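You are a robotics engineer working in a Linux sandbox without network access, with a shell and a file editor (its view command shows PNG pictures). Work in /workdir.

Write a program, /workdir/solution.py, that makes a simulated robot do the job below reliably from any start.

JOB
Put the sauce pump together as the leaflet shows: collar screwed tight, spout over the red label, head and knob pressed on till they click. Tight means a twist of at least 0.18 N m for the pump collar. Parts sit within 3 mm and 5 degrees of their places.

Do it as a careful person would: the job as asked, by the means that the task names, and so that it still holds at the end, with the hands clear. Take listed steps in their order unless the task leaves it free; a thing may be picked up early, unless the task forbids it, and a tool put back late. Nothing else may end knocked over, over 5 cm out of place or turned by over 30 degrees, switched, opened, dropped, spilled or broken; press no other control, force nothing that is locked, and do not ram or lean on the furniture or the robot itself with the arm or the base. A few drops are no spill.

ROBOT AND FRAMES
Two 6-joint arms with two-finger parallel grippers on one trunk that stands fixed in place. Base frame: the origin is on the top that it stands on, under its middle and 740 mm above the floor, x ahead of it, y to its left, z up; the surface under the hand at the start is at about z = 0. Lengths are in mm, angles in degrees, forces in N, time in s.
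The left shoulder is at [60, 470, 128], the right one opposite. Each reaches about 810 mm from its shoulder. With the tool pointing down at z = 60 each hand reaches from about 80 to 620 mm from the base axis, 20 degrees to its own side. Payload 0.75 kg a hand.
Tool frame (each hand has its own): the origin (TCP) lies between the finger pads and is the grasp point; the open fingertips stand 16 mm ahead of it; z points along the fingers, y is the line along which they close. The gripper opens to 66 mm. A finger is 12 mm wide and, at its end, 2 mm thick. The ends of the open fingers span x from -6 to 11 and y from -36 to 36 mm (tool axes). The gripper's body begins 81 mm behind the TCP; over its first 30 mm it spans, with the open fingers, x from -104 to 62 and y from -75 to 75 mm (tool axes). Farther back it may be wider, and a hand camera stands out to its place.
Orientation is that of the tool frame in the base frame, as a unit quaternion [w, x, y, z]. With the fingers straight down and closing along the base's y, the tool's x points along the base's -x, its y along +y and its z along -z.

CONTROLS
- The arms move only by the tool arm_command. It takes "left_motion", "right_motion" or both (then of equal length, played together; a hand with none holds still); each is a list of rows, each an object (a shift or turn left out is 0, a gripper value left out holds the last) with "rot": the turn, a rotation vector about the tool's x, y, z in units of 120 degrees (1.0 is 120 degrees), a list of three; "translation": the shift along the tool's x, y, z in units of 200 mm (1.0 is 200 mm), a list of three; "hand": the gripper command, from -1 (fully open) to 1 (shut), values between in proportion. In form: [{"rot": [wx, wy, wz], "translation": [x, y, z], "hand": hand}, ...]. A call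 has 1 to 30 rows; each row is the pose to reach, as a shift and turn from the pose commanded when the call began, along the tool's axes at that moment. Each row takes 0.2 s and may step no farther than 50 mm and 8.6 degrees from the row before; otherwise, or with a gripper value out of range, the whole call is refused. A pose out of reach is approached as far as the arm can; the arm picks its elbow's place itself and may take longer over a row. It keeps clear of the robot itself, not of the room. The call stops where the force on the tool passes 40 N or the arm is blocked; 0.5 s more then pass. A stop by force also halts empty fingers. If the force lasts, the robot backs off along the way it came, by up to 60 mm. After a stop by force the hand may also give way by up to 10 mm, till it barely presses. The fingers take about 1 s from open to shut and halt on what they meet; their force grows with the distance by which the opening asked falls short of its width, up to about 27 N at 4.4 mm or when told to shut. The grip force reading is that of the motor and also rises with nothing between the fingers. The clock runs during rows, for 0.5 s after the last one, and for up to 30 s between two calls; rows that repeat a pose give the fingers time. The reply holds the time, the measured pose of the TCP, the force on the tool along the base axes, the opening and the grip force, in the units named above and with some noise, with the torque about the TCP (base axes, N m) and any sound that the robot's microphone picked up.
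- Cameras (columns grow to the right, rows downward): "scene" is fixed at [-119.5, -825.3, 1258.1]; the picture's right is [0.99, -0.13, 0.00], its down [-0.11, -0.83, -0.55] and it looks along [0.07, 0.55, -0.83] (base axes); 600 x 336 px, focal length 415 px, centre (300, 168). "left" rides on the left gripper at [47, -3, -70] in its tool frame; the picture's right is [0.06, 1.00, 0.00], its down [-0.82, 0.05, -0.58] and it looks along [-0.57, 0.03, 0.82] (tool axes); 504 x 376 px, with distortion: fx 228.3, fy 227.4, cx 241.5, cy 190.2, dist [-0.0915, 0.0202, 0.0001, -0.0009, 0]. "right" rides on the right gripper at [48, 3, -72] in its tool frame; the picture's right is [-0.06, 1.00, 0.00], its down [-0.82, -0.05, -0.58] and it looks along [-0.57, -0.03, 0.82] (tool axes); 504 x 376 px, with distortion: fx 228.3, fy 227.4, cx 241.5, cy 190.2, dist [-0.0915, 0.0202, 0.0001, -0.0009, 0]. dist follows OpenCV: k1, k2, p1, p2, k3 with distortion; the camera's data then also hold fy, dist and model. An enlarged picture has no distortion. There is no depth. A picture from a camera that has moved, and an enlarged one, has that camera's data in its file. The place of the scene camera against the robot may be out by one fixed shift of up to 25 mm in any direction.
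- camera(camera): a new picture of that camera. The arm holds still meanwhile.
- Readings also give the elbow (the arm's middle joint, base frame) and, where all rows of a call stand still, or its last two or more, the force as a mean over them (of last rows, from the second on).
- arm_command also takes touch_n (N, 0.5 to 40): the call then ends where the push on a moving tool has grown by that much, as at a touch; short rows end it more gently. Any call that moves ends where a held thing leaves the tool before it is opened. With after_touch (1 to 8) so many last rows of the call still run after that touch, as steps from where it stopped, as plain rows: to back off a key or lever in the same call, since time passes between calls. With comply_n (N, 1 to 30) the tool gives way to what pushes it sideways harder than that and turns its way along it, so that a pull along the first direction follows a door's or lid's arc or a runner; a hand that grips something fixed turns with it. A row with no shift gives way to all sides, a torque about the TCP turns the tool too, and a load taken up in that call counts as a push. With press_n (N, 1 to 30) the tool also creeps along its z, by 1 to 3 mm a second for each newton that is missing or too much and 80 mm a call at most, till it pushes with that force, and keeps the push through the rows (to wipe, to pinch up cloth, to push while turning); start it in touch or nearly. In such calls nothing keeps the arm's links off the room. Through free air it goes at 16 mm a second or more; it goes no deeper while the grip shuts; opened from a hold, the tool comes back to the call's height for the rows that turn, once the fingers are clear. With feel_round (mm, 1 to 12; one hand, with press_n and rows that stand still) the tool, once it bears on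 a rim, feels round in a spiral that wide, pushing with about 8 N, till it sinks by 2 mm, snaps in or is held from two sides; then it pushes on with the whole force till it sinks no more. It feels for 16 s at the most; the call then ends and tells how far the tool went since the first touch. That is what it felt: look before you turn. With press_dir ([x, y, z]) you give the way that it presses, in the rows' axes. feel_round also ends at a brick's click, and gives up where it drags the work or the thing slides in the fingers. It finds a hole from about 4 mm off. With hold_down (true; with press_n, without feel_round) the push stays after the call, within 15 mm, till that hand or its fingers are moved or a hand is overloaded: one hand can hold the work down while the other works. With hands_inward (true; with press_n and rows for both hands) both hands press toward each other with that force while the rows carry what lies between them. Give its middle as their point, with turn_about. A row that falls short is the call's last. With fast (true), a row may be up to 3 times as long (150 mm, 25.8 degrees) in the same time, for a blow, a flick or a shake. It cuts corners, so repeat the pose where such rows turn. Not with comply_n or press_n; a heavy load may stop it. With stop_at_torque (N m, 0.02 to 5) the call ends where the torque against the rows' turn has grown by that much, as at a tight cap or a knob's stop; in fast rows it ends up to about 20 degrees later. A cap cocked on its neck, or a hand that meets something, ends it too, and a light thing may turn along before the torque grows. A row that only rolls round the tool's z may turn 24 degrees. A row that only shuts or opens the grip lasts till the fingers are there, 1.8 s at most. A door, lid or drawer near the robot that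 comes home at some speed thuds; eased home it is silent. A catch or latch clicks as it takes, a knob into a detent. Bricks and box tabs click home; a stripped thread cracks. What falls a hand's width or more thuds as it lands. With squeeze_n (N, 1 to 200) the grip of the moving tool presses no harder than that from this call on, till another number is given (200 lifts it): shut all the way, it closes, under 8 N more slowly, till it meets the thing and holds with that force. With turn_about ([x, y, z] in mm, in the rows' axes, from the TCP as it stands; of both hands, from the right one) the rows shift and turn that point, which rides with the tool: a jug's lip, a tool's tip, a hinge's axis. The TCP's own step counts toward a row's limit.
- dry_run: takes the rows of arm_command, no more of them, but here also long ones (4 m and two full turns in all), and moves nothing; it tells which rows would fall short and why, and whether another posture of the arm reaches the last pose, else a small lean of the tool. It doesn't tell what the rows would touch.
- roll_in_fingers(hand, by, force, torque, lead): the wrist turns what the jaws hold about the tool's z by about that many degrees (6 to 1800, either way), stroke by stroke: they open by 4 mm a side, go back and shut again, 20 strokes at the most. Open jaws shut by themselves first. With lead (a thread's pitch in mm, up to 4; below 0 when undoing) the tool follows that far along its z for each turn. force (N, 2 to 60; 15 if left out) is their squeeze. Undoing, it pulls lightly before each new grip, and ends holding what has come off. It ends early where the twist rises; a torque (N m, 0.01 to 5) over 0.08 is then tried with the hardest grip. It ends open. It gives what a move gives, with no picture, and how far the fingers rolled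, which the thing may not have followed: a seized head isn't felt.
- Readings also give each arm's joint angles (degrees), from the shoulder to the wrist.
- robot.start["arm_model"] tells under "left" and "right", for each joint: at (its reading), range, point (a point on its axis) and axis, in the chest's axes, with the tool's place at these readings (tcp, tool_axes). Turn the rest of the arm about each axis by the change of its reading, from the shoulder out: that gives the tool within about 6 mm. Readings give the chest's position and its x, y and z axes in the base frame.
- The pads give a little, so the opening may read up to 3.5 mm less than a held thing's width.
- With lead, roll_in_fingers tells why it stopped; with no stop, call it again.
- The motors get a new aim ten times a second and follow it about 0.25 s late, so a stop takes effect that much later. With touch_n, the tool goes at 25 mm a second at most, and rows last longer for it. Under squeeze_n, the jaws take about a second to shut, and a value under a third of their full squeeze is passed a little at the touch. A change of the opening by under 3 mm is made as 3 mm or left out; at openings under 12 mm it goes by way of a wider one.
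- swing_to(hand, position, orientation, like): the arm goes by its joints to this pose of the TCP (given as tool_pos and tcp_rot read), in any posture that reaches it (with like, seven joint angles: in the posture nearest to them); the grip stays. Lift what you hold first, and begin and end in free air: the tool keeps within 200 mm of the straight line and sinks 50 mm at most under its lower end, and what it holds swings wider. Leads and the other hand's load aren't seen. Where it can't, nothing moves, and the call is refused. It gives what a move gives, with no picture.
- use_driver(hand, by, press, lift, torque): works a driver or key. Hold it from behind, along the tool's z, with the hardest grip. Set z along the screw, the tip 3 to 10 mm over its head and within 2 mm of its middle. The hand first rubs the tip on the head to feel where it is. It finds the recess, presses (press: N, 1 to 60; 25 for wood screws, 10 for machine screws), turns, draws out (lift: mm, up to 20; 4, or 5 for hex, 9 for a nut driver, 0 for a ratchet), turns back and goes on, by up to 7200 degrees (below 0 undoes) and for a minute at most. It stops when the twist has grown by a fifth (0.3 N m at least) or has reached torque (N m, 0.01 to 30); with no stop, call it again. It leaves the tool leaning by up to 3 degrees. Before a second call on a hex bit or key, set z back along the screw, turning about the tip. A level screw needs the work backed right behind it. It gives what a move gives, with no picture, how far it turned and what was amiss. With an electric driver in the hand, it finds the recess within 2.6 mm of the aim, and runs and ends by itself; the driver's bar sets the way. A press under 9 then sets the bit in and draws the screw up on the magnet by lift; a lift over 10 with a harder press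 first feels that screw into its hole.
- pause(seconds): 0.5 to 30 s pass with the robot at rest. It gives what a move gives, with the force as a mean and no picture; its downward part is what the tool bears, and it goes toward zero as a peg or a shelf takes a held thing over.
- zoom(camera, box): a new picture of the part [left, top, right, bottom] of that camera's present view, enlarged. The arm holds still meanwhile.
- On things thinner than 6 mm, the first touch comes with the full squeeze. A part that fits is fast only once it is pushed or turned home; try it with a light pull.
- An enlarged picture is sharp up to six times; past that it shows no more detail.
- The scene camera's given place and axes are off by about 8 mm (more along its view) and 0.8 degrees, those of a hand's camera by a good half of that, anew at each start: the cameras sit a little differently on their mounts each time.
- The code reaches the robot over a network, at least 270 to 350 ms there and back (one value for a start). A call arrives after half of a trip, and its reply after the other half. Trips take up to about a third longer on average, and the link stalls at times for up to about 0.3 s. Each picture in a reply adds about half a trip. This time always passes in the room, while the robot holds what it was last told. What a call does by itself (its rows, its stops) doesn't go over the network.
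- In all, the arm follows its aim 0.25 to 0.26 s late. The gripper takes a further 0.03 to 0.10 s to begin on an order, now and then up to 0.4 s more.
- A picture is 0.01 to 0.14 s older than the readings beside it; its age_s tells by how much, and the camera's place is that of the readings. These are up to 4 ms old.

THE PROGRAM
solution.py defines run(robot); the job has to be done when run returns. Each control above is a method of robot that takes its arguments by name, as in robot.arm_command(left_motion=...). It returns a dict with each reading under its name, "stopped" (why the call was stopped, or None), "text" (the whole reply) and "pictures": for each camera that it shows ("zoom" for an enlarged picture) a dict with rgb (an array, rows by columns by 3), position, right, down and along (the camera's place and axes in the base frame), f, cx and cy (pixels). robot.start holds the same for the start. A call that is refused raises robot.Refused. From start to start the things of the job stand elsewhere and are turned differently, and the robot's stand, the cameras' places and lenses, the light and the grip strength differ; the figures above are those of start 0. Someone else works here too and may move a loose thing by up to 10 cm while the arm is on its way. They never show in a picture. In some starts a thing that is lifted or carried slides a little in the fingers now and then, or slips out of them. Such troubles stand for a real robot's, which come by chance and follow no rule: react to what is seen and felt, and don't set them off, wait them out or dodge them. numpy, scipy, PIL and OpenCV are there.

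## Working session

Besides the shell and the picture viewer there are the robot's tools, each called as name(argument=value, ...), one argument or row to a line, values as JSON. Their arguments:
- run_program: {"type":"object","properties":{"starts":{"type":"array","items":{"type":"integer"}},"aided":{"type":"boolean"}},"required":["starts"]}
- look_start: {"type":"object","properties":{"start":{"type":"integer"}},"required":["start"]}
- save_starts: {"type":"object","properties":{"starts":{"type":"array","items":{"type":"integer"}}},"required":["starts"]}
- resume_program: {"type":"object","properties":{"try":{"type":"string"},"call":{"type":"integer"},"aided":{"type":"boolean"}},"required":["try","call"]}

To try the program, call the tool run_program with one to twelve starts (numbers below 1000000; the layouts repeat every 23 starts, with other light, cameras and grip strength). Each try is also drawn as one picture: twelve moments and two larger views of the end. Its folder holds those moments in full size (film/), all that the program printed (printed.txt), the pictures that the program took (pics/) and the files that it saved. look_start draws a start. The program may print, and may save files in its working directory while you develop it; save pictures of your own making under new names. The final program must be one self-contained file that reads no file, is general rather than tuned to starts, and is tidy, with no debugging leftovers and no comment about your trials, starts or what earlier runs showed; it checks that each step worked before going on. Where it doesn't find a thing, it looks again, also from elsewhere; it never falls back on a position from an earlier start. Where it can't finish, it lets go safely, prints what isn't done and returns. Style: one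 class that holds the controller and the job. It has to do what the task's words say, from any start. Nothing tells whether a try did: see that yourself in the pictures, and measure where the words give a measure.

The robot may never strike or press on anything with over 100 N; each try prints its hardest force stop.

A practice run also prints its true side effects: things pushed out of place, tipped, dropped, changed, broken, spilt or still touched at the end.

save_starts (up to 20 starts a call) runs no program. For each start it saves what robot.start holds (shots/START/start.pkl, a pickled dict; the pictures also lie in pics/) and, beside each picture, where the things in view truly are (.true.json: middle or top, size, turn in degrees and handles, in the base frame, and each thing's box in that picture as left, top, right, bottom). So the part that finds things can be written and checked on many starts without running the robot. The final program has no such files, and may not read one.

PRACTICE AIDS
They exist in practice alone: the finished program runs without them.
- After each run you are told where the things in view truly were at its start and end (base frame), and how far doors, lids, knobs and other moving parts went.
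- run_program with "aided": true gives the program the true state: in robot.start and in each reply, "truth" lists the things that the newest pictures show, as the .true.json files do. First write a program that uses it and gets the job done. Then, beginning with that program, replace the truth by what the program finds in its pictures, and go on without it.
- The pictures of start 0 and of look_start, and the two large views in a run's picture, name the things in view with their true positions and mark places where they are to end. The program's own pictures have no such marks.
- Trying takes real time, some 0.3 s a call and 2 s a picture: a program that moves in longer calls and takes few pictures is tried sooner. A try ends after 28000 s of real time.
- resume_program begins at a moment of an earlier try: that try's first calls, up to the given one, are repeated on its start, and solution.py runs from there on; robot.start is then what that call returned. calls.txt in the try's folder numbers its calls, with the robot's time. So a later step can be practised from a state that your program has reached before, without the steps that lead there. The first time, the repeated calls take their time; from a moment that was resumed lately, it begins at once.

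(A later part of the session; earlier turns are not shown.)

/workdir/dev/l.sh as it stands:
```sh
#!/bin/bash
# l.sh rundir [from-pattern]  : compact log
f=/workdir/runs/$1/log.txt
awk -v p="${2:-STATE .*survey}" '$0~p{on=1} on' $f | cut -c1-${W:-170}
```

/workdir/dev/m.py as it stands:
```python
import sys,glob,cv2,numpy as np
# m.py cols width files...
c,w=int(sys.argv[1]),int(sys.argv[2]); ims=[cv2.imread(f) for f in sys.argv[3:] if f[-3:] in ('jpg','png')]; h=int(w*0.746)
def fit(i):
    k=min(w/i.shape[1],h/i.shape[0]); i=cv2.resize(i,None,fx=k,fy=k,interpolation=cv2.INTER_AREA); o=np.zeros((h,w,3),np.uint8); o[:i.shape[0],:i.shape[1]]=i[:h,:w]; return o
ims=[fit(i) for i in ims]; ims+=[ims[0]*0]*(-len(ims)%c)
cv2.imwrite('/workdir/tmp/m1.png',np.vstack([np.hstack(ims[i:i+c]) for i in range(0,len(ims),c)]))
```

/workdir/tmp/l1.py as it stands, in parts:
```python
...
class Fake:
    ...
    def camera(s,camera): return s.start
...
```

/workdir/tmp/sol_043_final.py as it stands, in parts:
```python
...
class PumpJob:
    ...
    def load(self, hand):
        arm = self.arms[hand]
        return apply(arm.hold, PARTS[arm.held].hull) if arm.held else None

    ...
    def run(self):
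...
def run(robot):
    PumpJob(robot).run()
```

run_program(
  starts=[230,231,232,233,234,235,237,238,239,242],
)

```text
start 230: the program ran to its end; ended at 1575 s after 881 calls; force stops 0; side effects: none; picture: runs/043_start230/film.png
truly, at the start (base frame, mm): sauce crock middle [115.0, -111.0, 60.0], turned -146.0 degrees; crock lid middle [-242.0, -268.0, 23.0], turned 54.0 degrees; pump cylinder middle [64.0, 287.0, 64.0], turned -42.0 degrees; valve ball middle [240.0, 59.0, 16.0], turned 145.0 degrees; pump spring middle [44.0, 86.0, 12.0], turned 130.0 degrees; pump piston middle [-49.0, -65.0, 43.0], turned -88.0 degrees; portion ring middle [182.0, 74.0, 15.0], turned 129.0 degrees; pump collar middle [-192.0, -436.0, 19.0], turned 31.0 degrees; spout head middle [266.0, 127.0, 28.0], turned 45.0 degrees; pump knob middle [-68.0, -168.0, 9.0], turned -164.0 degrees; glass cloth middle [326.0, 383.0, 24.0], its own corners [[303.0, 286.0, 13.0], [243.0, 407.0, 1.0], [336.0, 401.0, 58.0], [478.0, 349.0, 2.0]], 25% lying open; blue peg board middle [205.0, 120.0, 27.0], turned 45.0 degrees
truly, at the end (base frame, mm): sauce crock middle [114.0, -110.0, 60.0], turned -147.0 degrees; crock lid middle [115.0, -109.0, 127.0], turned 33.0 degrees; pump cylinder middle [115.0, -109.0, 87.0], turned -141.0 degrees; valve ball middle [115.0, -109.0, 42.0], turned -136.0 degrees; pump spring middle [115.0, -109.0, 90.0], turned -73.0 degrees; pump piston middle [114.0, -109.0, 158.0], turned -3.0 degrees; portion ring middle [115.0, -108.0, 162.0], turned -151.0 degrees; pump collar middle [115.0, -109.0, 142.0], turned -92.0 degrees; spout head middle [98.0, -83.0, 208.0], turned -147.0 degrees; pump knob middle [114.0, -109.0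, 228.0], turned -88.0 degrees; glass cloth middle [326.0, 383.0, 24.0], its own corners [[303.0, 286.0, 13.0], [243.0, 407.0, 1.0], [336.0, 401.0, 58.0], [478.0, 349.0, 2.0]], 25% lying open
The pump is put together.

start 231: the program ran to its end; ended at 1682 s after 789 calls; force stops 0; side effects: none; picture: runs/043_start231/film.png
truly, at the start (base frame, mm): sauce crock middle [191.0, -6.0, 60.0], turned 45.0 degrees; crock lid middle [-142.0, -234.0, 23.0], turned 122.0 degrees; pump cylinder middle [408.0, 328.0, 64.0], turned 47.0 degrees; valve ball middle [315.0, 114.0, 16.0], turned -8.0 degrees; pump spring middle [154.0, 281.0, 31.0], turned 1.0 degrees; pump piston middle [122.0, 111.0, 43.0], turned -141.0 degrees; portion ring middle [232.0, 147.0, 15.0], turned 45.0 degrees; pump collar middle [-2.0, -332.0, 13.0], turned 169.0 degrees; spout head middle [313.0, 206.0, 18.0], turned 161.0 degrees; pump knob middle [-11.0, -137.0, 9.0], turned 49.0 degrees; glass cloth middle [397.0, 453.0, 24.0], its own corners [[373.0, 357.0, 13.0], [314.0, 478.0, 1.0], [406.0, 472.0, 58.0], [549.0, 420.0, 2.0]], 25% lying open; blue peg board middle [276.0, 191.0, 27.0], turned 45.0 degrees
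truly, at the end (base frame, mm): sauce crock middle [192.0, -3.0, 60.0], turned 45.0 degrees; crock lid middle [192.0, -3.0, 127.0], turned 44.0 degrees; valve ball middle [192.0, -3.0, 42.0], turned -79.0 degrees; pump spring middle [191.0, -3.0, 90.0], turned -16.0 degrees; pump piston middle [192.0, -3.0, 158.0], turned -142.0 degrees; portion ring middle [192.0, -3.0, 162.0], turned 45.0 degrees; pump collar middle [192.0, -3.0, 142.0], turned 110.0 degrees; spout head middle [214.0, -24.0, 208.0], turned 45.0 degrees; pump knob middle [192.0, -3.0, 228.0], turned 32.0 degrees; glass cloth middle [397.0, 453.0, 24.0], its own corners [[373.0, 357.0, 13.0], [314.0, 478.0, 1.0], [406.0, 472.0, 58.0], [549.0, 420.0, 2.0]], 25% lying open; blue peg board middle [276.0, 191.0, 27.0], turned 45.0 degrees
The pump is put together.

start 232: the program ran to its end; ended at 2059 s after 849 calls; force stops 0; side effects: none; picture: runs/043_start232/film.png
truly, at the start (base frame, mm): sauce crock middle [179.0, -17.0, 60.0], turned 67.0 degrees; crock lid middle [-107.0, -191.0, 23.0], turned 40.0 degrees; pump cylinder middle [166.0, 172.0, 72.0], turned 157.0 degrees; valve ball middle [299.0, 117.0, 16.0], turned -1.0 degrees; pump spring middle [26.0, 258.0, 31.0], turned -117.0 degrees; pump piston middle [175.0, 371.0, 43.0], turned 51.0 degrees; portion ring middle [232.0, 147.0, 15.0], turned 45.0 degrees; pump collar middle [-173.0, -410.0, 13.0], turned 113.0 degrees; spout head middle [297.0, 188.0, 23.0], turned -118.0 degrees; pump knob middle [243.0, -140.0, 9.0], turned 170.0 degrees; blue peg board middle [276.0, 191.0, 27.0], turned 45.0 degrees; glass cloth middle [397.0, 453.0, 24.0], its own corners [[373.0, 357.0, 13.0], [314.0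, 478.0, 1.0], [406.0, 472.0, 58.0], [549.0, 420.0, 2.0]], 25% lying open
truly, at the end (base frame, mm): sauce crock middle [179.0, -15.0, 60.0], turned 64.0 degrees; crock lid middle [179.0, -15.0, 127.0], turned 64.0 degrees; pump cylinder middle [179.0, -14.0, 87.0], turned -118.0 degrees; valve ball middle [179.0, -14.0, 42.0], turned 76.0 degrees; pump piston middle [179.0, -15.0, 158.0], turned -129.0 degrees; portion ring middle [179.0, -15.0, 163.0], turned -117.0 degrees; pump collar middle [179.0, -15.0, 142.0], turned 122.0 degrees; spout head middle [206.0, -28.0, 208.0], turned 63.0 degrees; pump knob middle [179.0, -14.0, 228.0], turned 25.0 degrees; glass cloth middle [397.0, 453.0, 24.0], its own corners [[373.0, 357.0, 13.0], [314.0, 478.0, 1.0], [406.0, 472.0, 58.0], [549.0, 420.0, 2.0]], 25% lying open; blue peg board middle [276.0, 191.0, 27.0], turned 45.0 degrees
The pump is put together.

start 233: the program ran to its end; ended at 2657 s after 1523 calls; force stops 0; side effects: none; picture: runs/043_start233/film.png
truly, at the start (base frame, mm): sauce crock middle [88.0, -110.0, 60.0], turned 50.0 degrees; crock lid middle [-206.0, -235.0, 23.0], turned 43.0 degrees; pump cylinder middle [320.0, -52.0, 64.0], turned -15.0 degrees; valve ball middle [212.0, 25.0, 23.0], turned 45.0 degrees; pump piston middle [189.0, 347.0, 43.0], turned -176.0 degrees; portion ring middle [235.0, 63.0, 15.0], turned -108.0 degrees; pump collar middle [-78.0, -319.0, 21.0], turned 109.0 degrees; spout head middle [266.0, 127.0, 28.0], turned 45.0 degrees; pump knob middle [-64.0, -146.0, 9.0], turned 10.0 degrees; blue peg board middle [205.0, 120.0, 27.0], turned 45.0 degrees; glass cloth middle [326.0, 383.0, 24.0], its own corners [[303.0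, 286.0, 13.0], [243.0, 407.0, 1.0], [336.0, 401.0, 58.0], [478.0, 349.0, 2.0]], 25% lying open
truly, at the end (base frame, mm): sauce crock middle [87.0, -109.0, 60.0], turned 50.0 degrees; crock lid middle [88.0, -109.0, 127.0], turned 50.0 degrees; valve ball middle [87.0, -110.0, 42.0], turned -112.0 degrees; pump spring middle [88.0, -109.0, 90.0], turned 64.0 degrees; pump piston middle [88.0, -109.0, 158.0], turned -79.0 degrees; portion ring middle [88.0, -110.0, 162.0], turned -28.0 degrees; pump collar middle [88.0, -109.0, 142.0], turned 177.0 degrees; spout head middle [114.0, -134.0, 194.0], turned 46.0 degrees; pump knob middle [-64.0, -146.0, 9.0], turned 10.0 degrees; glass cloth middle [326.0, 383.0, 24.0], its own corners [[303.0, 286.0, 13.0], [243.0, 407.0, 1.0], [336.0, 401.0, 58.0], [478.0, 349.0, 2.0]], 25% lying open
Given up: the head is nowhere to be seen.
Not done: head, knob

start 234: the program ran to its end; ended at 2926 s after 1382 calls; force stops 0; side effects: none; picture: runs/043_start234/film.png
truly, at the start (base frame, mm): sauce crock middle [188.0, 54.0, 60.0], turned 57.0 degrees; crock lid middle [-138.0, -178.0, 23.0], turned 30.0 degrees; pump cylinder middle [139.0, 305.0, 64.0], turned -82.0 degrees; valve ball middle [284.0, 182.0, 16.0], turned 111.0 degrees; pump spring middle [179.0, 412.0, 31.0], turned 25.0 degrees; pump piston middle [245.0, -74.0, 43.0], turned -143.0 degrees; portion ring middle [358.0, 148.0, 15.0], turned 90.0 degrees; pump collar middle [129.0, -90.0, 13.0], turned -59.0 degrees; spout head middle [259.0, 215.0, 18.0], turned 38.0 degrees; pump knob middle [-94.0, -344.0, 14.0], turned -96.0 degrees; glass cloth middle [432.0, 489.0, 24.0], its own corners [[409.0, 392.0, 13.0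], [349.0, 513.0, 1.0], [442.0, 507.0, 58.0], [584.0, 455.0, 2.0]], 25% lying open; blue peg board middle [311.0, 226.0, 27.0], turned 45.0 degrees
truly, at the end (base frame, mm): sauce crock middle [190.0, 51.0, 60.0], turned 56.0 degrees; crock lid middle [190.0, 50.0, 127.0], turned 56.0 degrees; pump cylinder middle [190.0, 50.0, 87.0], turned -124.0 degrees; valve ball middle [190.0, 50.0, 42.0], turned 25.0 degrees; pump spring middle [190.0, 49.0, 90.0], turned -32.0 degrees; pump piston middle [190.0, 50.0, 158.0], turned -132.0 degrees; portion ring middle [190.0, 49.0, 162.0], turned -5.0 degrees; pump collar middle [190.0, 50.0, 142.0], turned -162.0 degrees; spout head middle [215.0, 33.0, 208.0], turned 57.0 degrees; pump knob middle [190.0, 50.0, 228.0], turned 96.0 degrees; glass cloth middle [432.0, 489.0, 24.0], its own corners [[409.0, 392.0, 13.0], [349.0, 513.0, 1.0], [442.0, 507.0, 58.0], [584.0, 455.0, 2.0]], 25% lying open; blue peg board middle [311.0, 226.0, 27.0], turned 45.0 degrees
The pump is put together.

start 235: the program ran to its end; ended at 1499 s after 667 calls; force stops 0; side effects: none; picture: runs/043_start235/film.png
truly, at the start (base frame, mm): sauce crock middle [188.0, -9.0, 60.0], turned 61.0 degrees; crock lid middle [-173.0, -214.0, 23.0], turned 62.0 degrees; pump cylinder middle [91.0, 51.0, 64.0], turned -133.0 degrees; valve ball middle [332.0, 125.0, 16.0], turned -96.0 degrees; pump spring middle [40.0, 80.0, 31.0], turned -16.0 degrees; pump piston middle [127.0, 105.0, 10.0], turned -55.0 degrees; portion ring middle [232.0, 147.0, 15.0], turned 45.0 degrees; pump collar middle [120.0, -136.0, 13.0], turned 21.0 degrees; spout head middle [297.0, 222.0, 18.0], turned -96.0 degrees; pump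 knob middle [-103.0, -373.0, 14.0], turned -150.0 degrees; glass cloth middle [397.0, 453.0, 24.0], its own corners [[373.0, 357.0, 13.0], [314.0, 478.0, 1.0], [406.0, 472.0, 58.0], [549.0, 420.0, 2.0]], 25% lying open; blue peg board middle [276.0, 191.0, 27.0], turned 45.0 degrees
truly, at the end (base frame, mm): sauce crock middle [189.0, -6.0, 60.0], turned 60.0 degrees; crock lid middle [189.0, -6.0, 127.0], turned 60.0 degrees; pump cylinder middle [189.0, -6.0, 87.0], turned -101.0 degrees; valve ball middle [189.0, -6.0, 42.0], turned 172.0 degrees; pump spring middle [189.0, -5.0, 90.0], turned -45.0 degrees; pump piston middle [189.0, -6.0, 158.0], turned 78.0 degrees; portion ring middle [189.0, -6.0, 162.0], turned 80.0 degrees; pump collar middle [189.0, -6.0, 142.0], turned -128.0 degrees; spout head middle [215.0, -21.0, 208.0], turned 60.0 degrees; pump knob middle [189.0, -6.0, 228.0], turned 16.0 degrees; glass cloth middle [397.0, 453.0, 24.0], its own corners [[373.0, 357.0, 13.0], [314.0, 478.0, 1.0], [406.0, 472.0, 58.0], [549.0, 420.0, 2.0]], 25% lying open; blue peg board middle [276.0, 191.0, 27.0], turned 45.0 degrees
The pump is put together.

start 237: the program ran to its end; ended at 1786 s after 761 calls; force stops 0; side effects: none; picture: runs/043_start237/film.png
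truly, at the start (base frame, mm): sauce crock middle [162.0, -28.0, 60.0], turned 136.0 degrees; crock lid middle [-159.0, -221.0, 23.0], turned 67.0 degrees; pump cylinder middle [49.0, 205.0, 64.0], turned 164.0 degrees; valve ball middle [320.0, 126.0, 16.0], turned -167.0 degrees; pump spring middle [327.0, 356.0, 12.0], turned -42.0 degrees; pump piston middle [49.0, 100.0, 43.0], turned 54.0 degrees; portion ring middle [245.0, 148.0, 15.0], turned 48.0 degrees; pump collar middle [-10.0, -156.0, 18.0], turned 105.0 degrees; spout head middle [336.0, 223.0, 18.0], turned 88.0 degrees; pump knob middle [-89.0, -344.0, 17.0], turned 95.0 degrees; glass cloth middle [397.0, 453.0, 24.0], its own corners [[373.0, 357.0, 13.0], [314.0, 478.0, 1.0], [406.0, 472.0, 58.0], [549.0, 420.0, 2.0]], 25% lying open; blue peg board middle [287.0, 194.0, 27.0], turned 48.0 degrees
truly, at the end (base frame, mm): sauce crock middle [223.0, -96.0, 60.0], turned 136.0 degrees; crock lid middle [222.0, -96.0, 127.0], turned 136.0 degrees; pump cylinder middle [223.0, -96.0, 87.0], turned 122.0 degrees; valve ball middle [223.0, -96.0, 42.0], turned -133.0 degrees; pump spring middle [223.0, -96.0, 90.0], turned -59.0 degrees; pump piston middle [222.0, -96.0, 158.0], turned 41.0 degrees; portion ring middle [223.0, -96.0, 162.0], turned -175.0 degrees; pump collar middle [222.0, -96.0, 142.0], turned 157.0 degrees; spout head middle [243.0, -74.0, 208.0], turned 136.0 degrees; pump knob middle [222.0, -96.0, 228.0], turned 96.0 degrees; glass cloth middle [397.0, 453.0, 24.0], its own corners [[373.0, 357.0, 13.0], [314.0, 478.0, 1.0], [406.0, 472.0, 58.0], [549.0, 420.0, 2.0]], 25% lying open; blue peg board middle [287.0, 194.0, 27.0], turned 48.0 degrees
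The pump is put together.

start 238: the program ran to its end; ended at 1594 s after 702 calls; force stops 0; side effects: none; picture: runs/043_start238/film.png
truly, at the start (base frame, mm): sauce crock middle [195.0, 2.0, 60.0], turned 52.0 degrees; crock lid middle [-138.0, -167.0, 23.0], turned 50.0 degrees; pump cylinder middle [223.0, 256.0, 72.0], turned -7.0 degrees; valve ball middle [318.0, 132.0, 23.0], turned 45.0 degrees; pump spring middle [99.0, 51.0, 31.0], turned -34.0 degrees; pump piston middle [67.0, 91.0, 43.0], turned -28.0 degrees; portion ring middle [267.0, 182.0, 15.0], turned 45.0 degrees; pump collar middle [-105.0, -349.0, 18.0], turned 95.0 degrees; spout head middle [369.0, 232.0, 18.0], turned -173.0 degrees; pump knob middle [16.0, -107.0, 9.0], turned -40.0 degrees; blue peg board middle [311.0, 226.0, 27.0], turned 45.0 degrees; glass cloth middle [432.0, 489.0, 24.0], its own corners [[409.0, 392.0, 13.0], [349.0, 513.0, 1.0], [442.0, 507.0, 58.0], [584.0, 455.0, 2.0]], 25% lying open
truly, at the end (base frame, mm): sauce crock middle [195.0, 4.0, 60.0], turned 52.0 degrees; crock lid middle [196.0, 4.0, 127.0], turned 52.0 degrees; pump cylinder middle [196.0, 4.0, 87.0], turned -90.0 degrees; valve ball middle [196.0, 4.0, 42.0], turned -14.0 degrees; pump spring middle [195.0, 4.0, 90.0], turned -86.0 degrees; pump piston middle [196.0, 4.0, 158.0], turned -160.0 degrees; portion ring middle [196.0, 4.0, 162.0], turned -98.0 degrees; pump collar middle [196.0, 4.0, 142.0], turned 20.0 degrees; spout head middle [220.0, -15.0, 208.0], turned 52.0 degrees; pump knob middle [196.0, 4.0, 228.0], turned -78.0 degrees; glass cloth middle [432.0, 489.0, 24.0], its own corners [[409.0, 392.0, 13.0], [349.0, 513.0, 1.0],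 [442.0, 507.0, 58.0], [584.0, 455.0, 2.0]], 25% lying open; blue peg board middle [311.0, 226.0, 27.0], turned 45.0 degrees
The pump is put together.

start 239: the program ran to its end; ended at 1545 s after 679 calls; force stops 0; side effects: none; picture: runs/043_start239/film.png
truly, at the start (base frame, mm): sauce crock middle [172.0, 32.0, 60.0], turned 39.0 degrees; crock lid middle [-117.0, -191.0, 23.0], turned 29.0 degrees; pump cylinder middle [474.0, 247.0, 64.0], turned -4.0 degrees; valve ball middle [318.0, 132.0, 23.0], turned 45.0 degrees; pump spring middle [242.0, 384.0, 31.0], turned -60.0 degrees; pump piston middle [112.0, 226.0, 43.0], turned 127.0 degrees; portion ring middle [267.0, 182.0, 15.0], turned 45.0 degrees; pump collar middle [-33.0, -277.0, 21.0], turned -8.0 degrees; spout head middle [335.0, 226.0, 18.0], turned 83.0 degrees; pump knob middle [178.0, -154.0, 9.0], turned -139.0 degrees; blue peg board middle [311.0, 226.0, 27.0], turned 45.0 degrees; glass cloth middle [432.0, 489.0, 24.0], its own corners [[409.0, 392.0, 13.0], [349.0, 513.0, 1.0], [442.0, 507.0, 58.0], [584.0, 455.0, 2.0]], 25% lying open
truly, at the end (base frame, mm): sauce crock middle [172.0, 32.0, 60.0], turned 39.0 degrees; crock lid middle [172.0, 33.0, 127.0], turned 39.0 degrees; pump cylinder middle [173.0, 32.0, 87.0], turned -100.0 degrees; valve ball middle [173.0, 32.0, 42.0], turned -19.0 degrees; pump spring middle [173.0, 32.0, 90.0], turned -143.0 degrees; pump piston middle [172.0, 32.0, 158.0], turned 44.0 degrees; portion ring middle [173.0, 32.0, 162.0], turned -37.0 degrees; pump collar middle [172.0, 33.0, 142.0], turned 132.0 degrees; spout head middle [191.0, 8.0, 208.0], turned 37.0 degrees; pump knob middle [173.0,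 32.0, 228.0], turned 141.0 degrees; glass cloth middle [432.0, 489.0, 24.0], its own corners [[409.0, 392.0, 13.0], [349.0, 513.0, 1.0], [442.0, 507.0, 58.0], [584.0, 455.0, 2.0]], 25% lying open; blue peg board middle [311.0, 227.0, 27.0], turned 45.0 degrees
The pump is put together.

start 242: the program ran to its end; ended at 1695 s after 781 calls; force stops 0; side effects: none; picture: runs/043_start242/film.png
truly, at the start (base frame, mm): sauce crock middle [185.0, 7.0, 60.0], turned 45.0 degrees; crock lid middle [-132.0, -192.0, 23.0], turned 10.0 degrees; pump cylinder middle [364.0, 10.0, 17.0], turned -133.0 degrees; valve ball middle [360.0, 158.0, 16.0], turned -148.0 degrees; pump spring middle [375.0, 318.0, 31.0], turned -34.0 degrees; pump piston middle [63.0, 108.0, 43.0], turned -158.0 degrees; portion ring middle [239.0, 144.0, 15.0], turned 43.0 degrees; pump collar middle [117.0, -321.0, 13.0], turned 27.0 degrees; spout head middle [346.0, 190.0, 28.0], turned 43.0 degrees; pump knob middle [272.0, -155.0, 9.0], turned -118.0 degrees; glass cloth middle [397.0, 453.0, 24.0], its own corners [[373.0, 357.0, 13.0], [314.0, 478.0, 1.0], [406.0, 472.0, 58.0], [549.0, 420.0, 2.0]], 25% lying open; blue peg board middle [284.0, 186.0, 27.0], turned 43.0 degrees
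truly, at the end (base frame, mm): sauce crock middle [185.0, 8.0, 60.0], turned 44.0 degrees; crock lid middle [185.0, 7.0, 127.0], turned 44.0 degrees; pump cylinder middle [185.0, 6.0, 87.0], turned 13.0 degrees; valve ball middle [185.0, 6.0, 42.0], turned 110.0 degrees; pump piston middle [185.0, 7.0, 158.0], turned -176.0 degrees; portion ring middle [185.0, 7.0, 162.0], turned 57.0 degrees; pump collar middle [185.0, 7.0, 142.0], turned 48.0 degrees; spout head middle [205.0, -16.0, 208.0], turned 43.0 degrees; pump knob middle [185.0, 6.0, 228.0], turned -165.0 degrees; glass cloth middle [397.0, 453.0, 24.0], its own corners [[373.0, 357.0, 13.0], [314.0, 478.0, 1.0], [406.0, 472.0, 58.0], [549.0, 420.0, 2.0]], 25% lying open; blue peg board middle [284.0, 187.0, 27.0], turned 43.0 degrees
The pump is put together.
```

View /workdir/runs/043_start233/film.png

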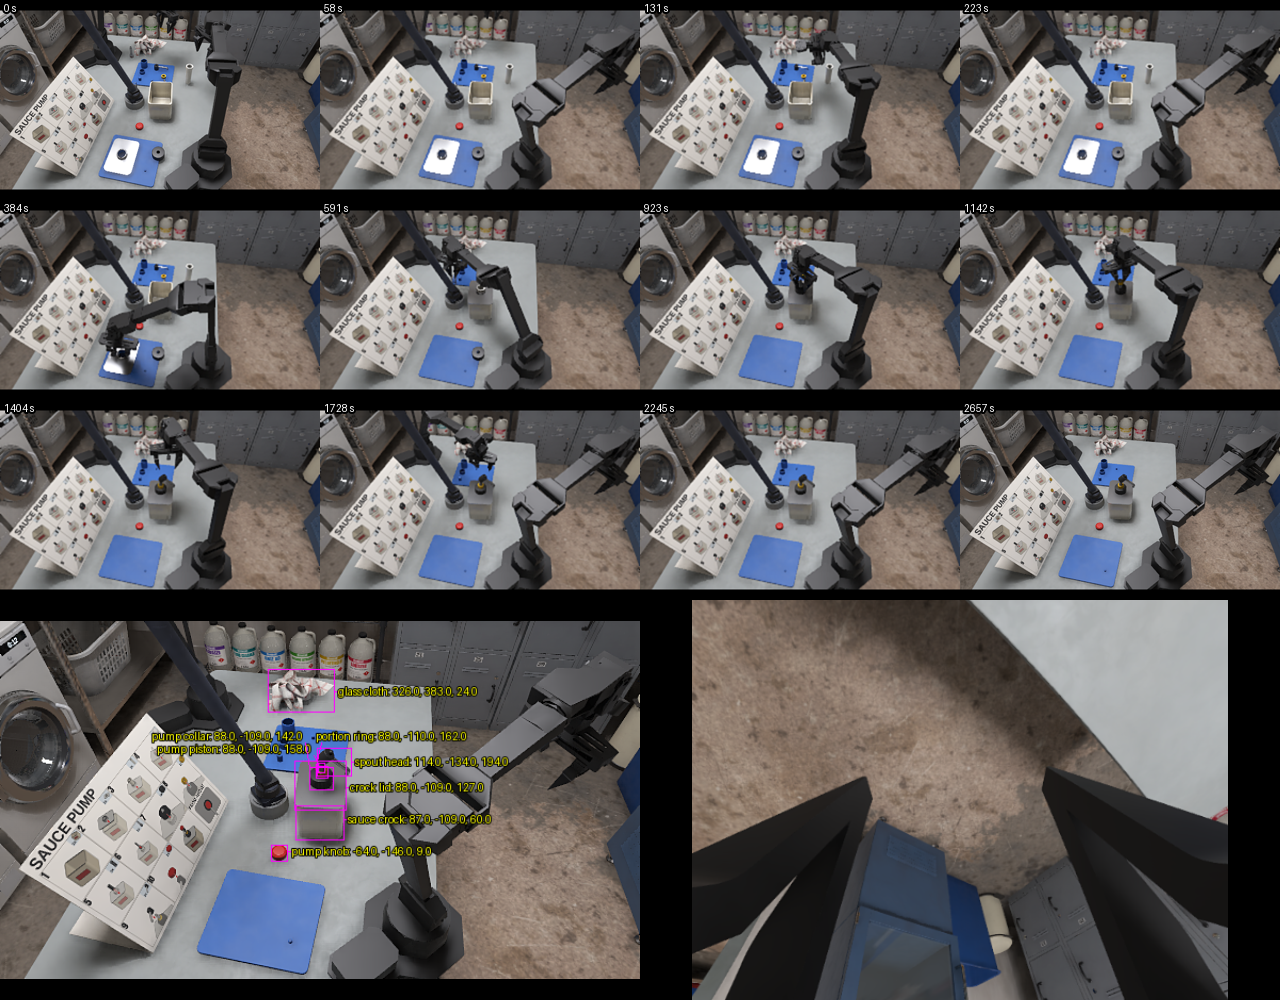

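```bash
cd /workdir; wc -l runs/043_start233/calls.txt; ls runs/043_start233/pics | wc -l; ls runs/043_start233/pics | tail -5; sed -n 700,705p runs/043_start233/calls.txt | cut -c1-250
```

```text
1523 runs/043_start233/calls.txt
1344
993_zoom.png
994_zoom.json
994_zoom.png
995_zoom.json
995_zoom.png
700 1408.3 s zoom
701 1409.0 s zoom
702 1410.2 s dry_run
703 1410.6 s dry_run
704 1413.3 s arm_command
705 1414.3 s arm_command
```

```bash
cd /workdir; awk '$2>1200 && $2<1500' runs/043_start233/calls.txt | awk '{printf "%s:%d:%s ", $1,$2,substr($4,1,3)}'; echo; ls runs/043_start233/pics | grep png | sort -n | awk -F_ '$1>600 && $1<760' | tr '\n' ' '; cat runs/043_start233/pics/995_zoom.json | head -c 600
```

```text
570:1200:arm 571:1203:arm 572:1205:arm 573:1207:arm 574:1209:arm 575:1212:arm 576:1215:arm 577:1218:arm 578:1219:dry 579:1219:dry 580:1224:arm 581:1225:arm 582:1226:zoo 583:1226:zoo 584:1229:dry 585:1235:arm 586:1235:dry 587:1236:dry 588:1237:dry 589:1237:dry 590:1243:arm 591:1244:arm 592:1245:zoo 593:1247:arm 594:1247:zoo 595:1249:arm 596:1254:arm 597:1259:arm 598:1262:arm 599:1263:arm 600:1266:arm 601:1266:zoo 602:1268:dry 603:1268:dry 604:1273:arm 605:1273:zoo 606:1274:zoo 607:1275:dry 608:1277:arm 609:1277:zoo 610:1279:arm 611:1284:arm 612:1285:zoo 613:1287:arm 614:1289:arm 615:1291:arm 616:1293:arm 617:1293:zoo 618:1295:arm 619:1296:arm 620:1299:arm 621:1300:dry 622:1300:dry 623:1300:dry 624:1307:arm 625:1309:arm 626:1310:arm 627:1310:zoo 628:1311:zoo 629:1313:arm 630:1314:arm 631:1314:dry 632:1315:dry 633:1316:arm 634:1317:arm 635:1318:zoo 636:1319:zoo 637:1320:arm 638:1321:arm 639:1322:dry 640:1326:arm 641:1326:zoo 642:1327:zoo 643:1328:zoo 644:1329:zoo 645:1329:zoo 646:1330:zoo 647:1331:zoo 648:1332:zoo 649:1333:zoo 650:1333:zoo 651:1334:zoo 652:1335:zoo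 653:1335:zoo 654:1336:zoo 655:1336:zoo 656:1337:zoo 657:1338:zoo 658:1338:zoo 659:1339:zoo 660:1339:zoo 661:1340:zoo 662:1340:zoo 663:1341:zoo 664:1341:zoo 665:1342:zoo 666:1342:zoo 667:1343:zoo 668:1343:zoo 669:1344:zoo 670:1369:zoo 671:1369:zoo 672:1370:zoo 673:1371:zoo 674:1371:zoo 675:1372:zoo 676:1373:zoo 677:1374:zoo 678:1375:dry 679:1375:dry 680:1380:arm 681:1381:arm 682:1381:zoo 683:1382:zoo 684:1384:zoo 685:1384:zoo 686:1385:dry 687:1386:dry 688:1392:arm 689:1393:arm 690:1394:zoo 691:1394:zoo 692:1396:zoo 693:1397:zoo 694:1398:dry 695:1399:dry 696:1404:arm 697:1405:arm 698:1405:zoo 699:1406:zoo 700:1408:zoo 701:1409:zoo 702:1410:dry 703:1410:dry 704:1413:arm 705:1414:arm 706:1414:zoo 707:1416:zoo 708:1417:zoo 709:1417:zoo 710:1418:dry 711:1419:dry 712:1425:arm 713:1426:arm 714:1426:zoo 715:1429:zoo 716:1429:zoo 717:1430:zoo 718:1431:dry 719:1432:dry 720:1438:arm 721:1440:arm 722:1441:arm 723:1441:zoo 724:1443:zoo 725:1444:zoo 726:1444:zoo 727:1445:dry 728:1451:arm 729:1451:dry 730:1451:dry 731:1457:arm 732:1458:arm 733:1458:zoo 734:1460:zoo 735:1461:zoo 736:1461:zoo 737:1462:dry 738:1467:arm 739:1468:dry 740:1468:dry 741:1474:arm 742:1475:arm 743:1475:zoo 744:1477:zoo 745:1478:zoo 746:1478:zoo 747:1479:dry 748:1480:dry 749:1483:arm 750:1484:arm 751:1484:zoo 752:1486:zoo 753:1487:zoo 754:1488:zoo 755:1489:dry 756:1495:arm 757:1495:dry 758:1496:dry 759:1499:arm 
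605_zoom.png 606_zoom.png 607_zoom.png 608_zoom.png 609_zoom.png 613_zoom.png 635_zoom.png 636_zoom.png 645_zoom.png 647_zoom.png 655_zoom.png 659_zoom.png 660_zoom.png 663_zoom.png 666_zoom.png 671_zoom.png 681_zoom.png 682_zoom.png 689_zoom.png 690_zoom.png 695_zoom.png 696_zoom.png 697_zoom.png 698_zoom.png 699_zoom.png 700_zoom.png 701_zoom.png 702_zoom.png 703_zoom.png 704_zoom.png 706_zoom.png 707_zoom.png 708_zoom.png 709_zoom.png 710_zoom.png 711_zoom.png 712_zoom.png 713_zoom.png 714_zoom.png 715_zoom.png 716_zoom.png 717_zoom.png 718_zoom.png 719_zoom.png 720_zoom.png 721_zoom.png 722_zoom.png 723_zoom.png 724_zoom.png 725_zoom.png 726_zoom.png 727_zoom.png 728_zoom.png 729_zoom.png 730_zoom.png 731_zoom.png 732_zoom.png 737_zoom.png 738_zoom.png 739_zoom.png 740_zoom.png 745_zoom.png 746_zoom.png 747_zoom.png 748_zoom.png 754_zoom.png 755_zoom.png 756_zoom.png 757_zoom.png {"position": [123.1, 238.7, 239.3], "right": [0.893, -0.4471, 0.0512], "down": [-0.3869, -0.7046, 0.5948], "along": [-0.2299, -0.551, -0.8023], "f": 953.3, "cx": -7.9, "cy": 266.3, "age_s": 0.124}
```

```bash
cd /workdir; cat > dev/pic.py <<'E'
# pic.py RUNDIR cols width call call ... : montage of the pictures taken at these calls
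import sys,glob,os,re,subprocess
d='/workdir/runs/'+sys.argv[1]
calls=[l.split() for l in open(d+'/calls.txt')]
shots=[int(c[0]) for c in calls if c[3] in('zoom','camera')]
files=sorted((f for f in glob.glob(d+'/pics/*.png') if int(os.path.basename(f).split('_')[0])>0),key=lambda f:int(os.path.basename(f).split('_')[0]))
print(len(shots),len(files))
m=dict(zip(shots,files))
want=[]
for a in sys.argv[4:]:
    lo,hi=(a.split('-')*2)[:2] if '-' in a else (a,a)
    want+=[c for c in shots if int(lo)<=c<=int(hi)]
print(want)
subprocess.run(['python3','/workdir/dev/m.py',sys.argv[2],sys.argv[3],*[m[c] for c in want]])
E
python3 dev/pic.py 043_start233 4 400 592-636
```

```text
669 669
[592, 594, 601, 605, 606, 609, 612, 617, 627, 628, 635, 636]
```

View /workdir/tmp/m1.png

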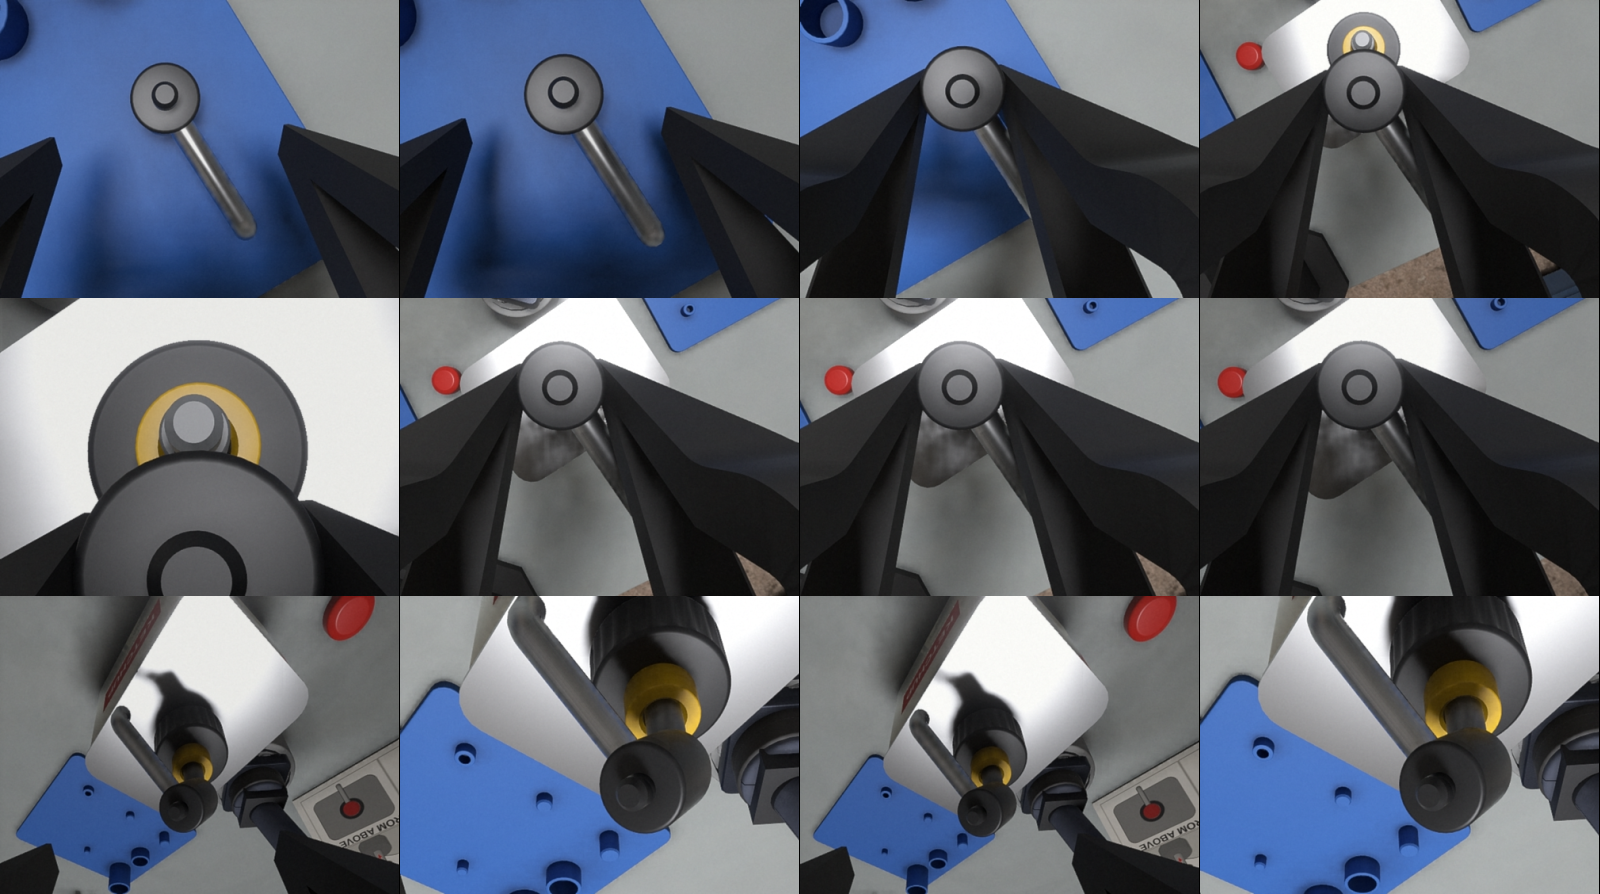

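```bash
cd /workdir; for f in runs/0{34,35,38,39,41}_*/log.txt; do echo "$(echo $f | cut -d/ -f2) $(grep -m1 'grip head' $f | cut -c10-40) | $(grep 'inspect head' $f | head -2 | cut -c13- | tr '\n' ' ') | $(awk '/grip head/{on=1} on&&/st h2 /{print $5,$6,$7,$8,$9;exit}' $f)"; done | cut -c1-150; W=170 dev/l.sh 041_start115 'grip head' | head -40
```

```text
034_start48  |  | 
034_start49  |  | 
034_start51  left (-75, 6, 0) 48 0.51  |  [-0.2  1.   7.2] 1.9  [-0.1  1.1 -0.6] 0.3  | [-0.2 -0.9 6.3 -1. 0.
034_start53  left (60, 38.5, 0) 30 0.51  |  [-0.1 -0.2  7.1] 0.2  [-0.3 -0.1  0.6] 0.2  | [-0.5 -0.7 6.3 -0.5 -0.3
034_start54  left (-45, 6, 0) 48 0.58  |  [0.6 0.4 6.7] 0.5  [ 0.7 -0.  -0.5] 0.4  | [-0.1 -0.5 6. -0.9 -0.
034_start55  left (-60, 6, 0) 48 0.54  |  [ 0.2 -0.5  7.7] 1.9  [ 0.2 -0.2  1. ] 0.2  | [ 0.3 -1.2 6.4 -1.
034_start69  left (-30, 18, 0) 48 0.73  |  [-0.4  0.5  6. ] 2.5  [-0.1  0.4  0.6] 0.3  | [-0.2 -1.9 5.6 -1.1 -0.1
035_start56  left (60, 38.5, 0) 30 0.52  |  | 
035_start57  |  | 
035_start61  left (60, 6, 0) 48 0.49  |  [0.1 0.2 6.6] 0.5  [-0.   0.5 -0.8] 0.2  | [ 2.1 -0.6 5.4 -0.6
035_start62  left (-75, 6, 0) 48 0.5  |  [-0.1  0.5  7.8] 0.7  [-0.1  0.4  0.6] 0.7  | [-0.1 -0.5 6.6 -1.1 0.2
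035_start63  right (-45, 38.5, 0) 30 0.48  |  [-0.4 -0.1  6.9] 3.9  [-0.  -0.3  0.8] 0.1  | [ 0.8 -0.5 6.4 -0.6
035_start64  left (60, 38.5, 0) 30 0.52  |  [-0.5 -0.3  6.6] 7.1  [0.  0.2 1. ] 2.3  | [-1.3 1. 5.8 -0.9 0.1
035_start65  left (-45, 6, 0) 48 0.57  |  [-0.8 -0.5  5.4] 2.0  [-0.2  0.1 -0.2] 0.1  | [-1.3 -0.6 5.4 -0.8 0.1
035_start66  |  | 
035_start71  left (75, 6, 0) 48 0.51  |  [-0.2  0.   6.2] 0.4  [-0.5 -0.5  0.1] 0.2  | [-0. -0.8 6.8 -1. 0.1
035_start72  |  | 
038_start70  left (-60, 6, 0) 48 0.55  |  [0.4 0.6 6.1] 2.1  [-0.3  0.2 -0. ] 0.1  | [-0.4 -0.6 6.1 -0.8 0.2
038_start79  left (60, 6, 3.5) 38 0.33  |  [-0.1  1.2  6.5] 3.9  [-0.4 -0.1  0.1] 0.6  | [ 0.8 -2.3 6.4 -0.8
038_start80  left (0, 18, 0) 48 0.9  |  [0.5 0.1 5.4] 0.2  [ 0.2 -0.2  1.3] 0.1  | [ 0. 0.4 4.5 -0.5
038_start83  left (0, 18, 0) 48 0.9  |  [0.7 0.3 5.6] 0.7  [-0.4  0.3 -0.2] 0.3  | [ 1.1 -0.5 4.3 -0.6
038_start86  |  | 
038_start87  left (90, 16, 3.5) 21 0.29  |  [-0.2 -0.2  6.6] 0.5  [ 0.   0.2 -0.1] 0.4  | [-0.3 -0.1 6. -0.5 0.4
038_start89  left (-60, 6, 0) 48 0.54  |  [0.4 0.4 6.9] 0.5  [ 0.1  0.2 -0.3] 0.1  | [-0.1 -0.7 6.6 -0.9 0.2
038_start90  left (75, 6, 0) 48 0.51  |  [-0.1  0.2  7.4] 0.3  [0.3 0.2 0.3] 0.4  | [-0.1 -0.2 6.1 -1. -0.1
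038_start91  left (-60, 6, 0) 48 0.55  |  [1.  1.1 7. ] 2.3  [ 0.3 -0.2  0.5] 0.2  | [-0. -1.1 6.2 -0.6 0.3
038_start95  |  | 
039_start100  left (-60, 6, 0) 48 0.55  |  [-0.3  0.2  5.4] 1.9  [-0.1 -0.5  0.7] 0.0  | [ 0.8 -1.1 6. -0.8
039_start104  |  | 
039_start105  left (-75, 6, 0) 48 0.5  |  [ 0.5 -0.4  7.6] 2.4  [ 0.3 -0.1 -0.6] 0.0  | [-0.6 -0.3 5.3 -0.7 0.3
039_start86  left (-60, 6, 0) 38 0.31  |  [-0.1  0.3  8. ] 2.3  [0.3 0.6 0.2] 0.0  | [ 0.5 -1.5 6.5 -0.8
039_start92  left (-30, 18, 0) 48 0.77  |  [-0.1 -0.1  5.4] 0.2  [0.3 0.3 0.1] 0.2  | [-0.1 0.3 4.8 -0.4 -0.
039_start94  left (90, 16, 0) 31 0.46  |  [0.1 0.  7.1] 1.8  [ 0.4  0.3 -0.1] 2.1  | [ 0.3 -1. 6.7 -0.6
039_start95  right (-30, 18, 0) 48 0.74  |  [ 0.1 -0.3  5.4] 0.4  [0.  0.4 0.4] 0.1  | [-0.2 2. 5.4 0.8 0.
039_start96  left (90, 6, 0) 48 0.45  |  [ 0.2 -0.   5.3] 2.4  [ 0.  -0.4  0.1] 0.2  | [ 0.2 -0.5 5.4 -1.
039_start97  left (-75, 6, 0) 48 0.51  |  [0.4 0.3 6.9] 1.5  [ 0.7 -0.1  0.2] 3.3  | [ 0.6 0. 6.9 -0.5
039_start99  left (-60, 6, 3.5) 48 0.42  |  [-0.7 -0.5  6.8] 0.4  [-0.7 -0.7 -0.6] 0.3  | [-0.1 -0.7 6.2 -0.6 -0.6
041_start101  left (-60, 6, 0) 48 0.54  |  [-0.7 -0.2  6.7] 2.0  [-0.2  0.2 -0.6] 0.3  | [ 0.6 -1.6 6.5 -0.9
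041_start107  left (75, 6, 0) 48 0.42  |  [ 0.2 -0.2  5.7] 0.2  [ 0.4  0.1 -0.7] 0.1  | [-0.4 -0.5 6.7 -0.7 -0.4
041_start108  left (-60, 6, 0) 48 0.51  |  [ 0.3 -0.1  6.4] 2.1  [-0.5 -1.6  0.1] 4.9  | [ 0.4 -1.7 6.5 -1.
041_start109  left (-60, 6, 3.5) 38 0.26  |  [0.5 0.3 6.8] 0.5  [ 0.5  0.3 -1. ] 0.1  | [-0.7 0.3 5.3 -0.6 0.2
041_start111  left (-60, 6, 0) 48 0.54  |  [-0.1  0.8  7.4] 2.0  [-0.2  0.2  0.4] 0.4  | [ 0.4 -0.9 5.9 -0.8
041_start115  left (-30, 18, 0) 48 0.75  |  [0.1 0.3 5.8] 0.3  [0.5 0.4 1.2] 0.2  | [ 0.9 -1. 5.6 -0.8
041_start122  left (60, 6, 3.5) 48 0.43  |  [-0.1 -0.6  6.7] 2.8  [-0.  -0.3 -0.2] 0.1  | [ 0.7 -1.3 6. -0.6
041_start127  left (-15, 18, 0) 48 0.83  |  [-0.1 -0.2  5.9] 0.3  [-0.3  0.1 -0. ] 2.1  | [ 0.3 0.1 4.8 -0.6
041_start128  left (-75, 6, 0) 48 0.49  |  [0.1 0.2 6.1] 0.2  [-0.1 -0.  -0.6] 0.1  | [ 0.1 -0.5 6.7 -0.9
041_start98  left (0, 18, 0) 48 0.9  |  [ 0.2 -0.1  4.8] 0.3  [ 0.1 -0.2 -0.6] 0.1  | [-0.2 -0.4 3.7 -0.6 -0.1
grip head left (-30, 18, 0) 48 0.75 
  fit 650 head left 0.78/0.39 197 moved [-0.5 -0.2 -0.3  0.   0.  -0.1] tilt 0.0 vs truth [ 2.  -0.2 -0.6] 0
  fit 652 head left 0.79/0.46 214 moved [ 0.2  0.1 -0.   0.   0.  -0.2] tilt 0.1 vs truth [ 2.2 -0.1 -0.7] 0
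  steer left 2 [2.6, 0.4]
  steer left 1.5 [1.6, 1.7, 0.6]
at grip [-0.63  0.14 -0.08  0.22  0.21  0.17]
gap 26.6 28 27.8
  fit 660 head left 0.69/0.40 186 moved [-0.  -0.  -0.1  0.1  0.2 -0.2] tilt 0.4 vs truth [ 1.6 -0.3 -0.7] 0
  fit 665 head left 0.77/0.50 184 moved [ 0.   0.1  0.1  0.1  0.1 -0.2] tilt 0.3 vs truth [2.  0.8 0.4] 0
  fit 666 piston left 0.79/0.79 122 moved [0.2 0.4 0.2 0.1 0.1 0. ] tilt 0.2 vs truth [ 2.  -0.8  0.2] 0
  fit 670 head left 0.73/0.46 184 moved [-0.1 -0.  -0.  -0.   0.1  0.1] tilt 0.2 vs truth [ 2.2  0.7 -0.8] 0
  steer left 0.9 [2.6, 1.5, 1.1, 1.7, 0.8]
  fit 676 head left 0.74/0.43 184 moved [-0. -0.  0. -0. -0.  0.] tilt 0.5 vs truth [2.2 0.7 0.4] 0
  steer left 1.2 [0.5]
  st h10 678 lag [ 0.9 -1.6  0.3 -0.3 -0.2 -0. ] F [-0.6, -14.4, 6.7] M [0.16, 0.0, -0.02] gap 26.6  []
  st h4 682 lag [ 0.6 -0.3  5.1 -0.5 -0.1  0.1] F [-0.4, 4.9, -1.3] M [-0.11, -0.05, -0.03] gap 26.6  []
  st h2 683 lag [ 0.9 -1.   5.6 -0.8 -0.2  0. ] F [-0.1, 3.5, -0.7] M [-0.14, 0.0, 0.0] gap 26.6  []
  fit 684 head left 0.73/0.39 184 moved [-0.   0.   0.   0.   0.1  0. ] tilt 0.8 vs truth [2.3 0.  1. ] 0
  fit 692 lid left 0.85/0.85 125 moved [-0.1 -0.6  0.2 -0.1 -0.  -0.1] tilt 0.1 vs truth [ 1.9 -0.4 -0.3] 0
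  fit 693 head left 0.72/0.72 278 moved [ 0.3  0.5  0.2 -0.3 -0.1 -0.5] tilt 0.3 vs truth [ 1.6  0.1 -0.1] 1
inspect head [0.1 0.3 5.8] 0.3
  fit 700 head right 0.70/0.70 247 moved [-0.1  0.9 -0.4 -0.1 -0.1  0.7] tilt 0.2 vs truth [ 1.4  0.6 -0.4] 1
  steer right 1.2 [0.9]
  st press 3 703 lag [ 0.9 -0.2  4.3  0.5 -0.1 -0.1] F [0.3, -1.9, 2.5] M [0.05, 0.02, -0.03] gap 16.7  []
  st press -0 704 lag [ 0.9 -0.3  6.4  0.6 -0.  -0.1] F [-0.3, -1.0, 7.4] M [-0.17, 0.12, -0.05] gap 16.7  []
  st press -3 705 lag [ 0.7 -0.1  9.   0.7 -0.3 -0.1] F [0.2, 2.3, 13.0] M [-0.23, 0.08, 0.1] gap 16.7  []
  st press -6 706 lag [ 0.4 -0.  11.6  0.7 -0.3 -0.1] F [2.1, 2.3, 14.8] M [-0.21, -0.1, -0.07] gap 16.7  []
  st press -9 707 lag [ 0.3  0.3 13.8  0.6 -0.3 -0.3] F [1.6, -0.8, 15.6] M [-0.16, -0.06, -0.12] gap 16.7  []
  st press -12 708 lag [ 0.3 -0.1 14.3  0.4 -0.2 -0.2] F [1.0, -4.3, 14.0] M [0.01, -0.1, -0.09] gap 16.7  ['heard: snap']
  fit 714 lid right 0.92/0.92 145 moved [-0.9 -0.6  0.5 -0.1 -0.   0.1] tilt 0.1 vs truth [ 1.2  0.1 -0. ] 0
  fit 715 head right 0.77/0.77 292 moved [ 0.4  0.4 -1.  -0.2  0.1  0.2] tilt 0.2 vs truth [ 1.2  0.6 -0.7] 0
inspect head [0.5 0.4 1.2] 0.2
  fit 720 lid right 0.95/0.95 117 moved [ 0.3 -0.2  0.6  0.   0.  -0. ] tilt 0.0 vs truth [ 1.5 -0.   0.1] 0
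  fit 721 head right 0.79/0.79 321 moved [ 0.5  0.7  0.9 -0.1  0.3  0.1] tilt 0.3 vs truth [ 1.5  0.7 -1. ] 0
spout off 0.192737134333953
cpu 204 mem 437
STATE 721_head call 721
  TRUE head ([100.0, -82.0, 210.0], [190.0, 229.0], -147.0, 0)
  TRUE crock ([116.0, -108.0, 60.0], [0.0, 120.0], -147.0, 0)
grip knob right (0, 10, 0) 58 0.89 
```

```bash
cd /workdir; python3 - <<'E'
import glob,os,json
d='runs/043_start233'
calls=[l.split() for l in open(d+'/calls.txt')]
shots=[int(c[0]) for c in calls if c[3] in('zoom','camera')]
files=sorted((f for f in glob.glob(d+'/pics/*.json') if int(os.path.basename(f).split('_')[0])>0),key=lambda f:int(os.path.basename(f).split('_')[0]))
m=dict(zip(shots,files))
for c in (609,612,617,627,628): j=json.load(open(m[c])); print(c,m[c][-14:],j['position'],j['along'])
E
sed -n 608,622p runs/043_start233/calls.txt; ls runs/043_start233 runs/043_start233/film
```

```text
609 /663_zoom.json [88.1, -110.9, 332.4] [0.0788, -0.0654, -0.9947]
612 /666_zoom.json [88.1, -111.9, 319.8] [0.0822, -0.0611, -0.9947]
617 /671_zoom.json [87.1, -111.6, 303.0] [0.0767, -0.0551, -0.9955]
627 /681_zoom.json [114.8, -241.9, 361.4] [0.0552, 0.8029, -0.5935]
628 /682_zoom.json [114.8, -242.0, 361.4] [0.0553, 0.803, -0.5935]
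608 1277.0 s arm_command
609 1277.4 s zoom
610 1279.6 s arm_command
611 1284.6 s arm_command
612 1285.0 s zoom
613 1287.4 s arm_command
614 1289.4 s arm_command
615 1291.6 s arm_command
616 1293.3 s arm_command
617 1293.7 s zoom
618 1295.7 s arm_command
619 1296.9 s arm_command
620 1299.2 s arm_command
621 1300.0 s dry_run
622 1300.4 s dry_run
runs/043_start233:
calls.txt
film
film.png
pics
printed.txt
solution.py

runs/043_start233/film:
00_0s.png
01_58s.png
02_131s.png
03_223s.png
04_384s.png
05_591s.png
06_923s.png
07_1142s.png
08_1404s.png
09_1728s.png
10_2245s.png
11_2657s.png
```

```bash
cd /workdir; cat > solution.py <<'E'
def run(robot):
    def show(tag):
        r = robot.camera(camera='left')
        t = r['truth']; t = t if isinstance(t, list) else t['things']
        for a in t:
            if a['name'] in ('spout head', 'pump piston'):
                print(tag, a['name'], a['centre'], a['foot_top_z'], a['yaw'], a['tilt'], r['left_tool_pos'], r['left_finger_gap'])
    show('held')
    robot.arm_command(left_motion=[{'hand': 1 - 2 * 38.6 / 66}])
    show('open')
    robot.pause(seconds=2)
    show('wait')
    robot.arm_command(left_motion=[{'translation': [0, 0, -k * 0.05]} for k in range(1, 5)])
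    show('back')
E
```

```text
(no output)
```

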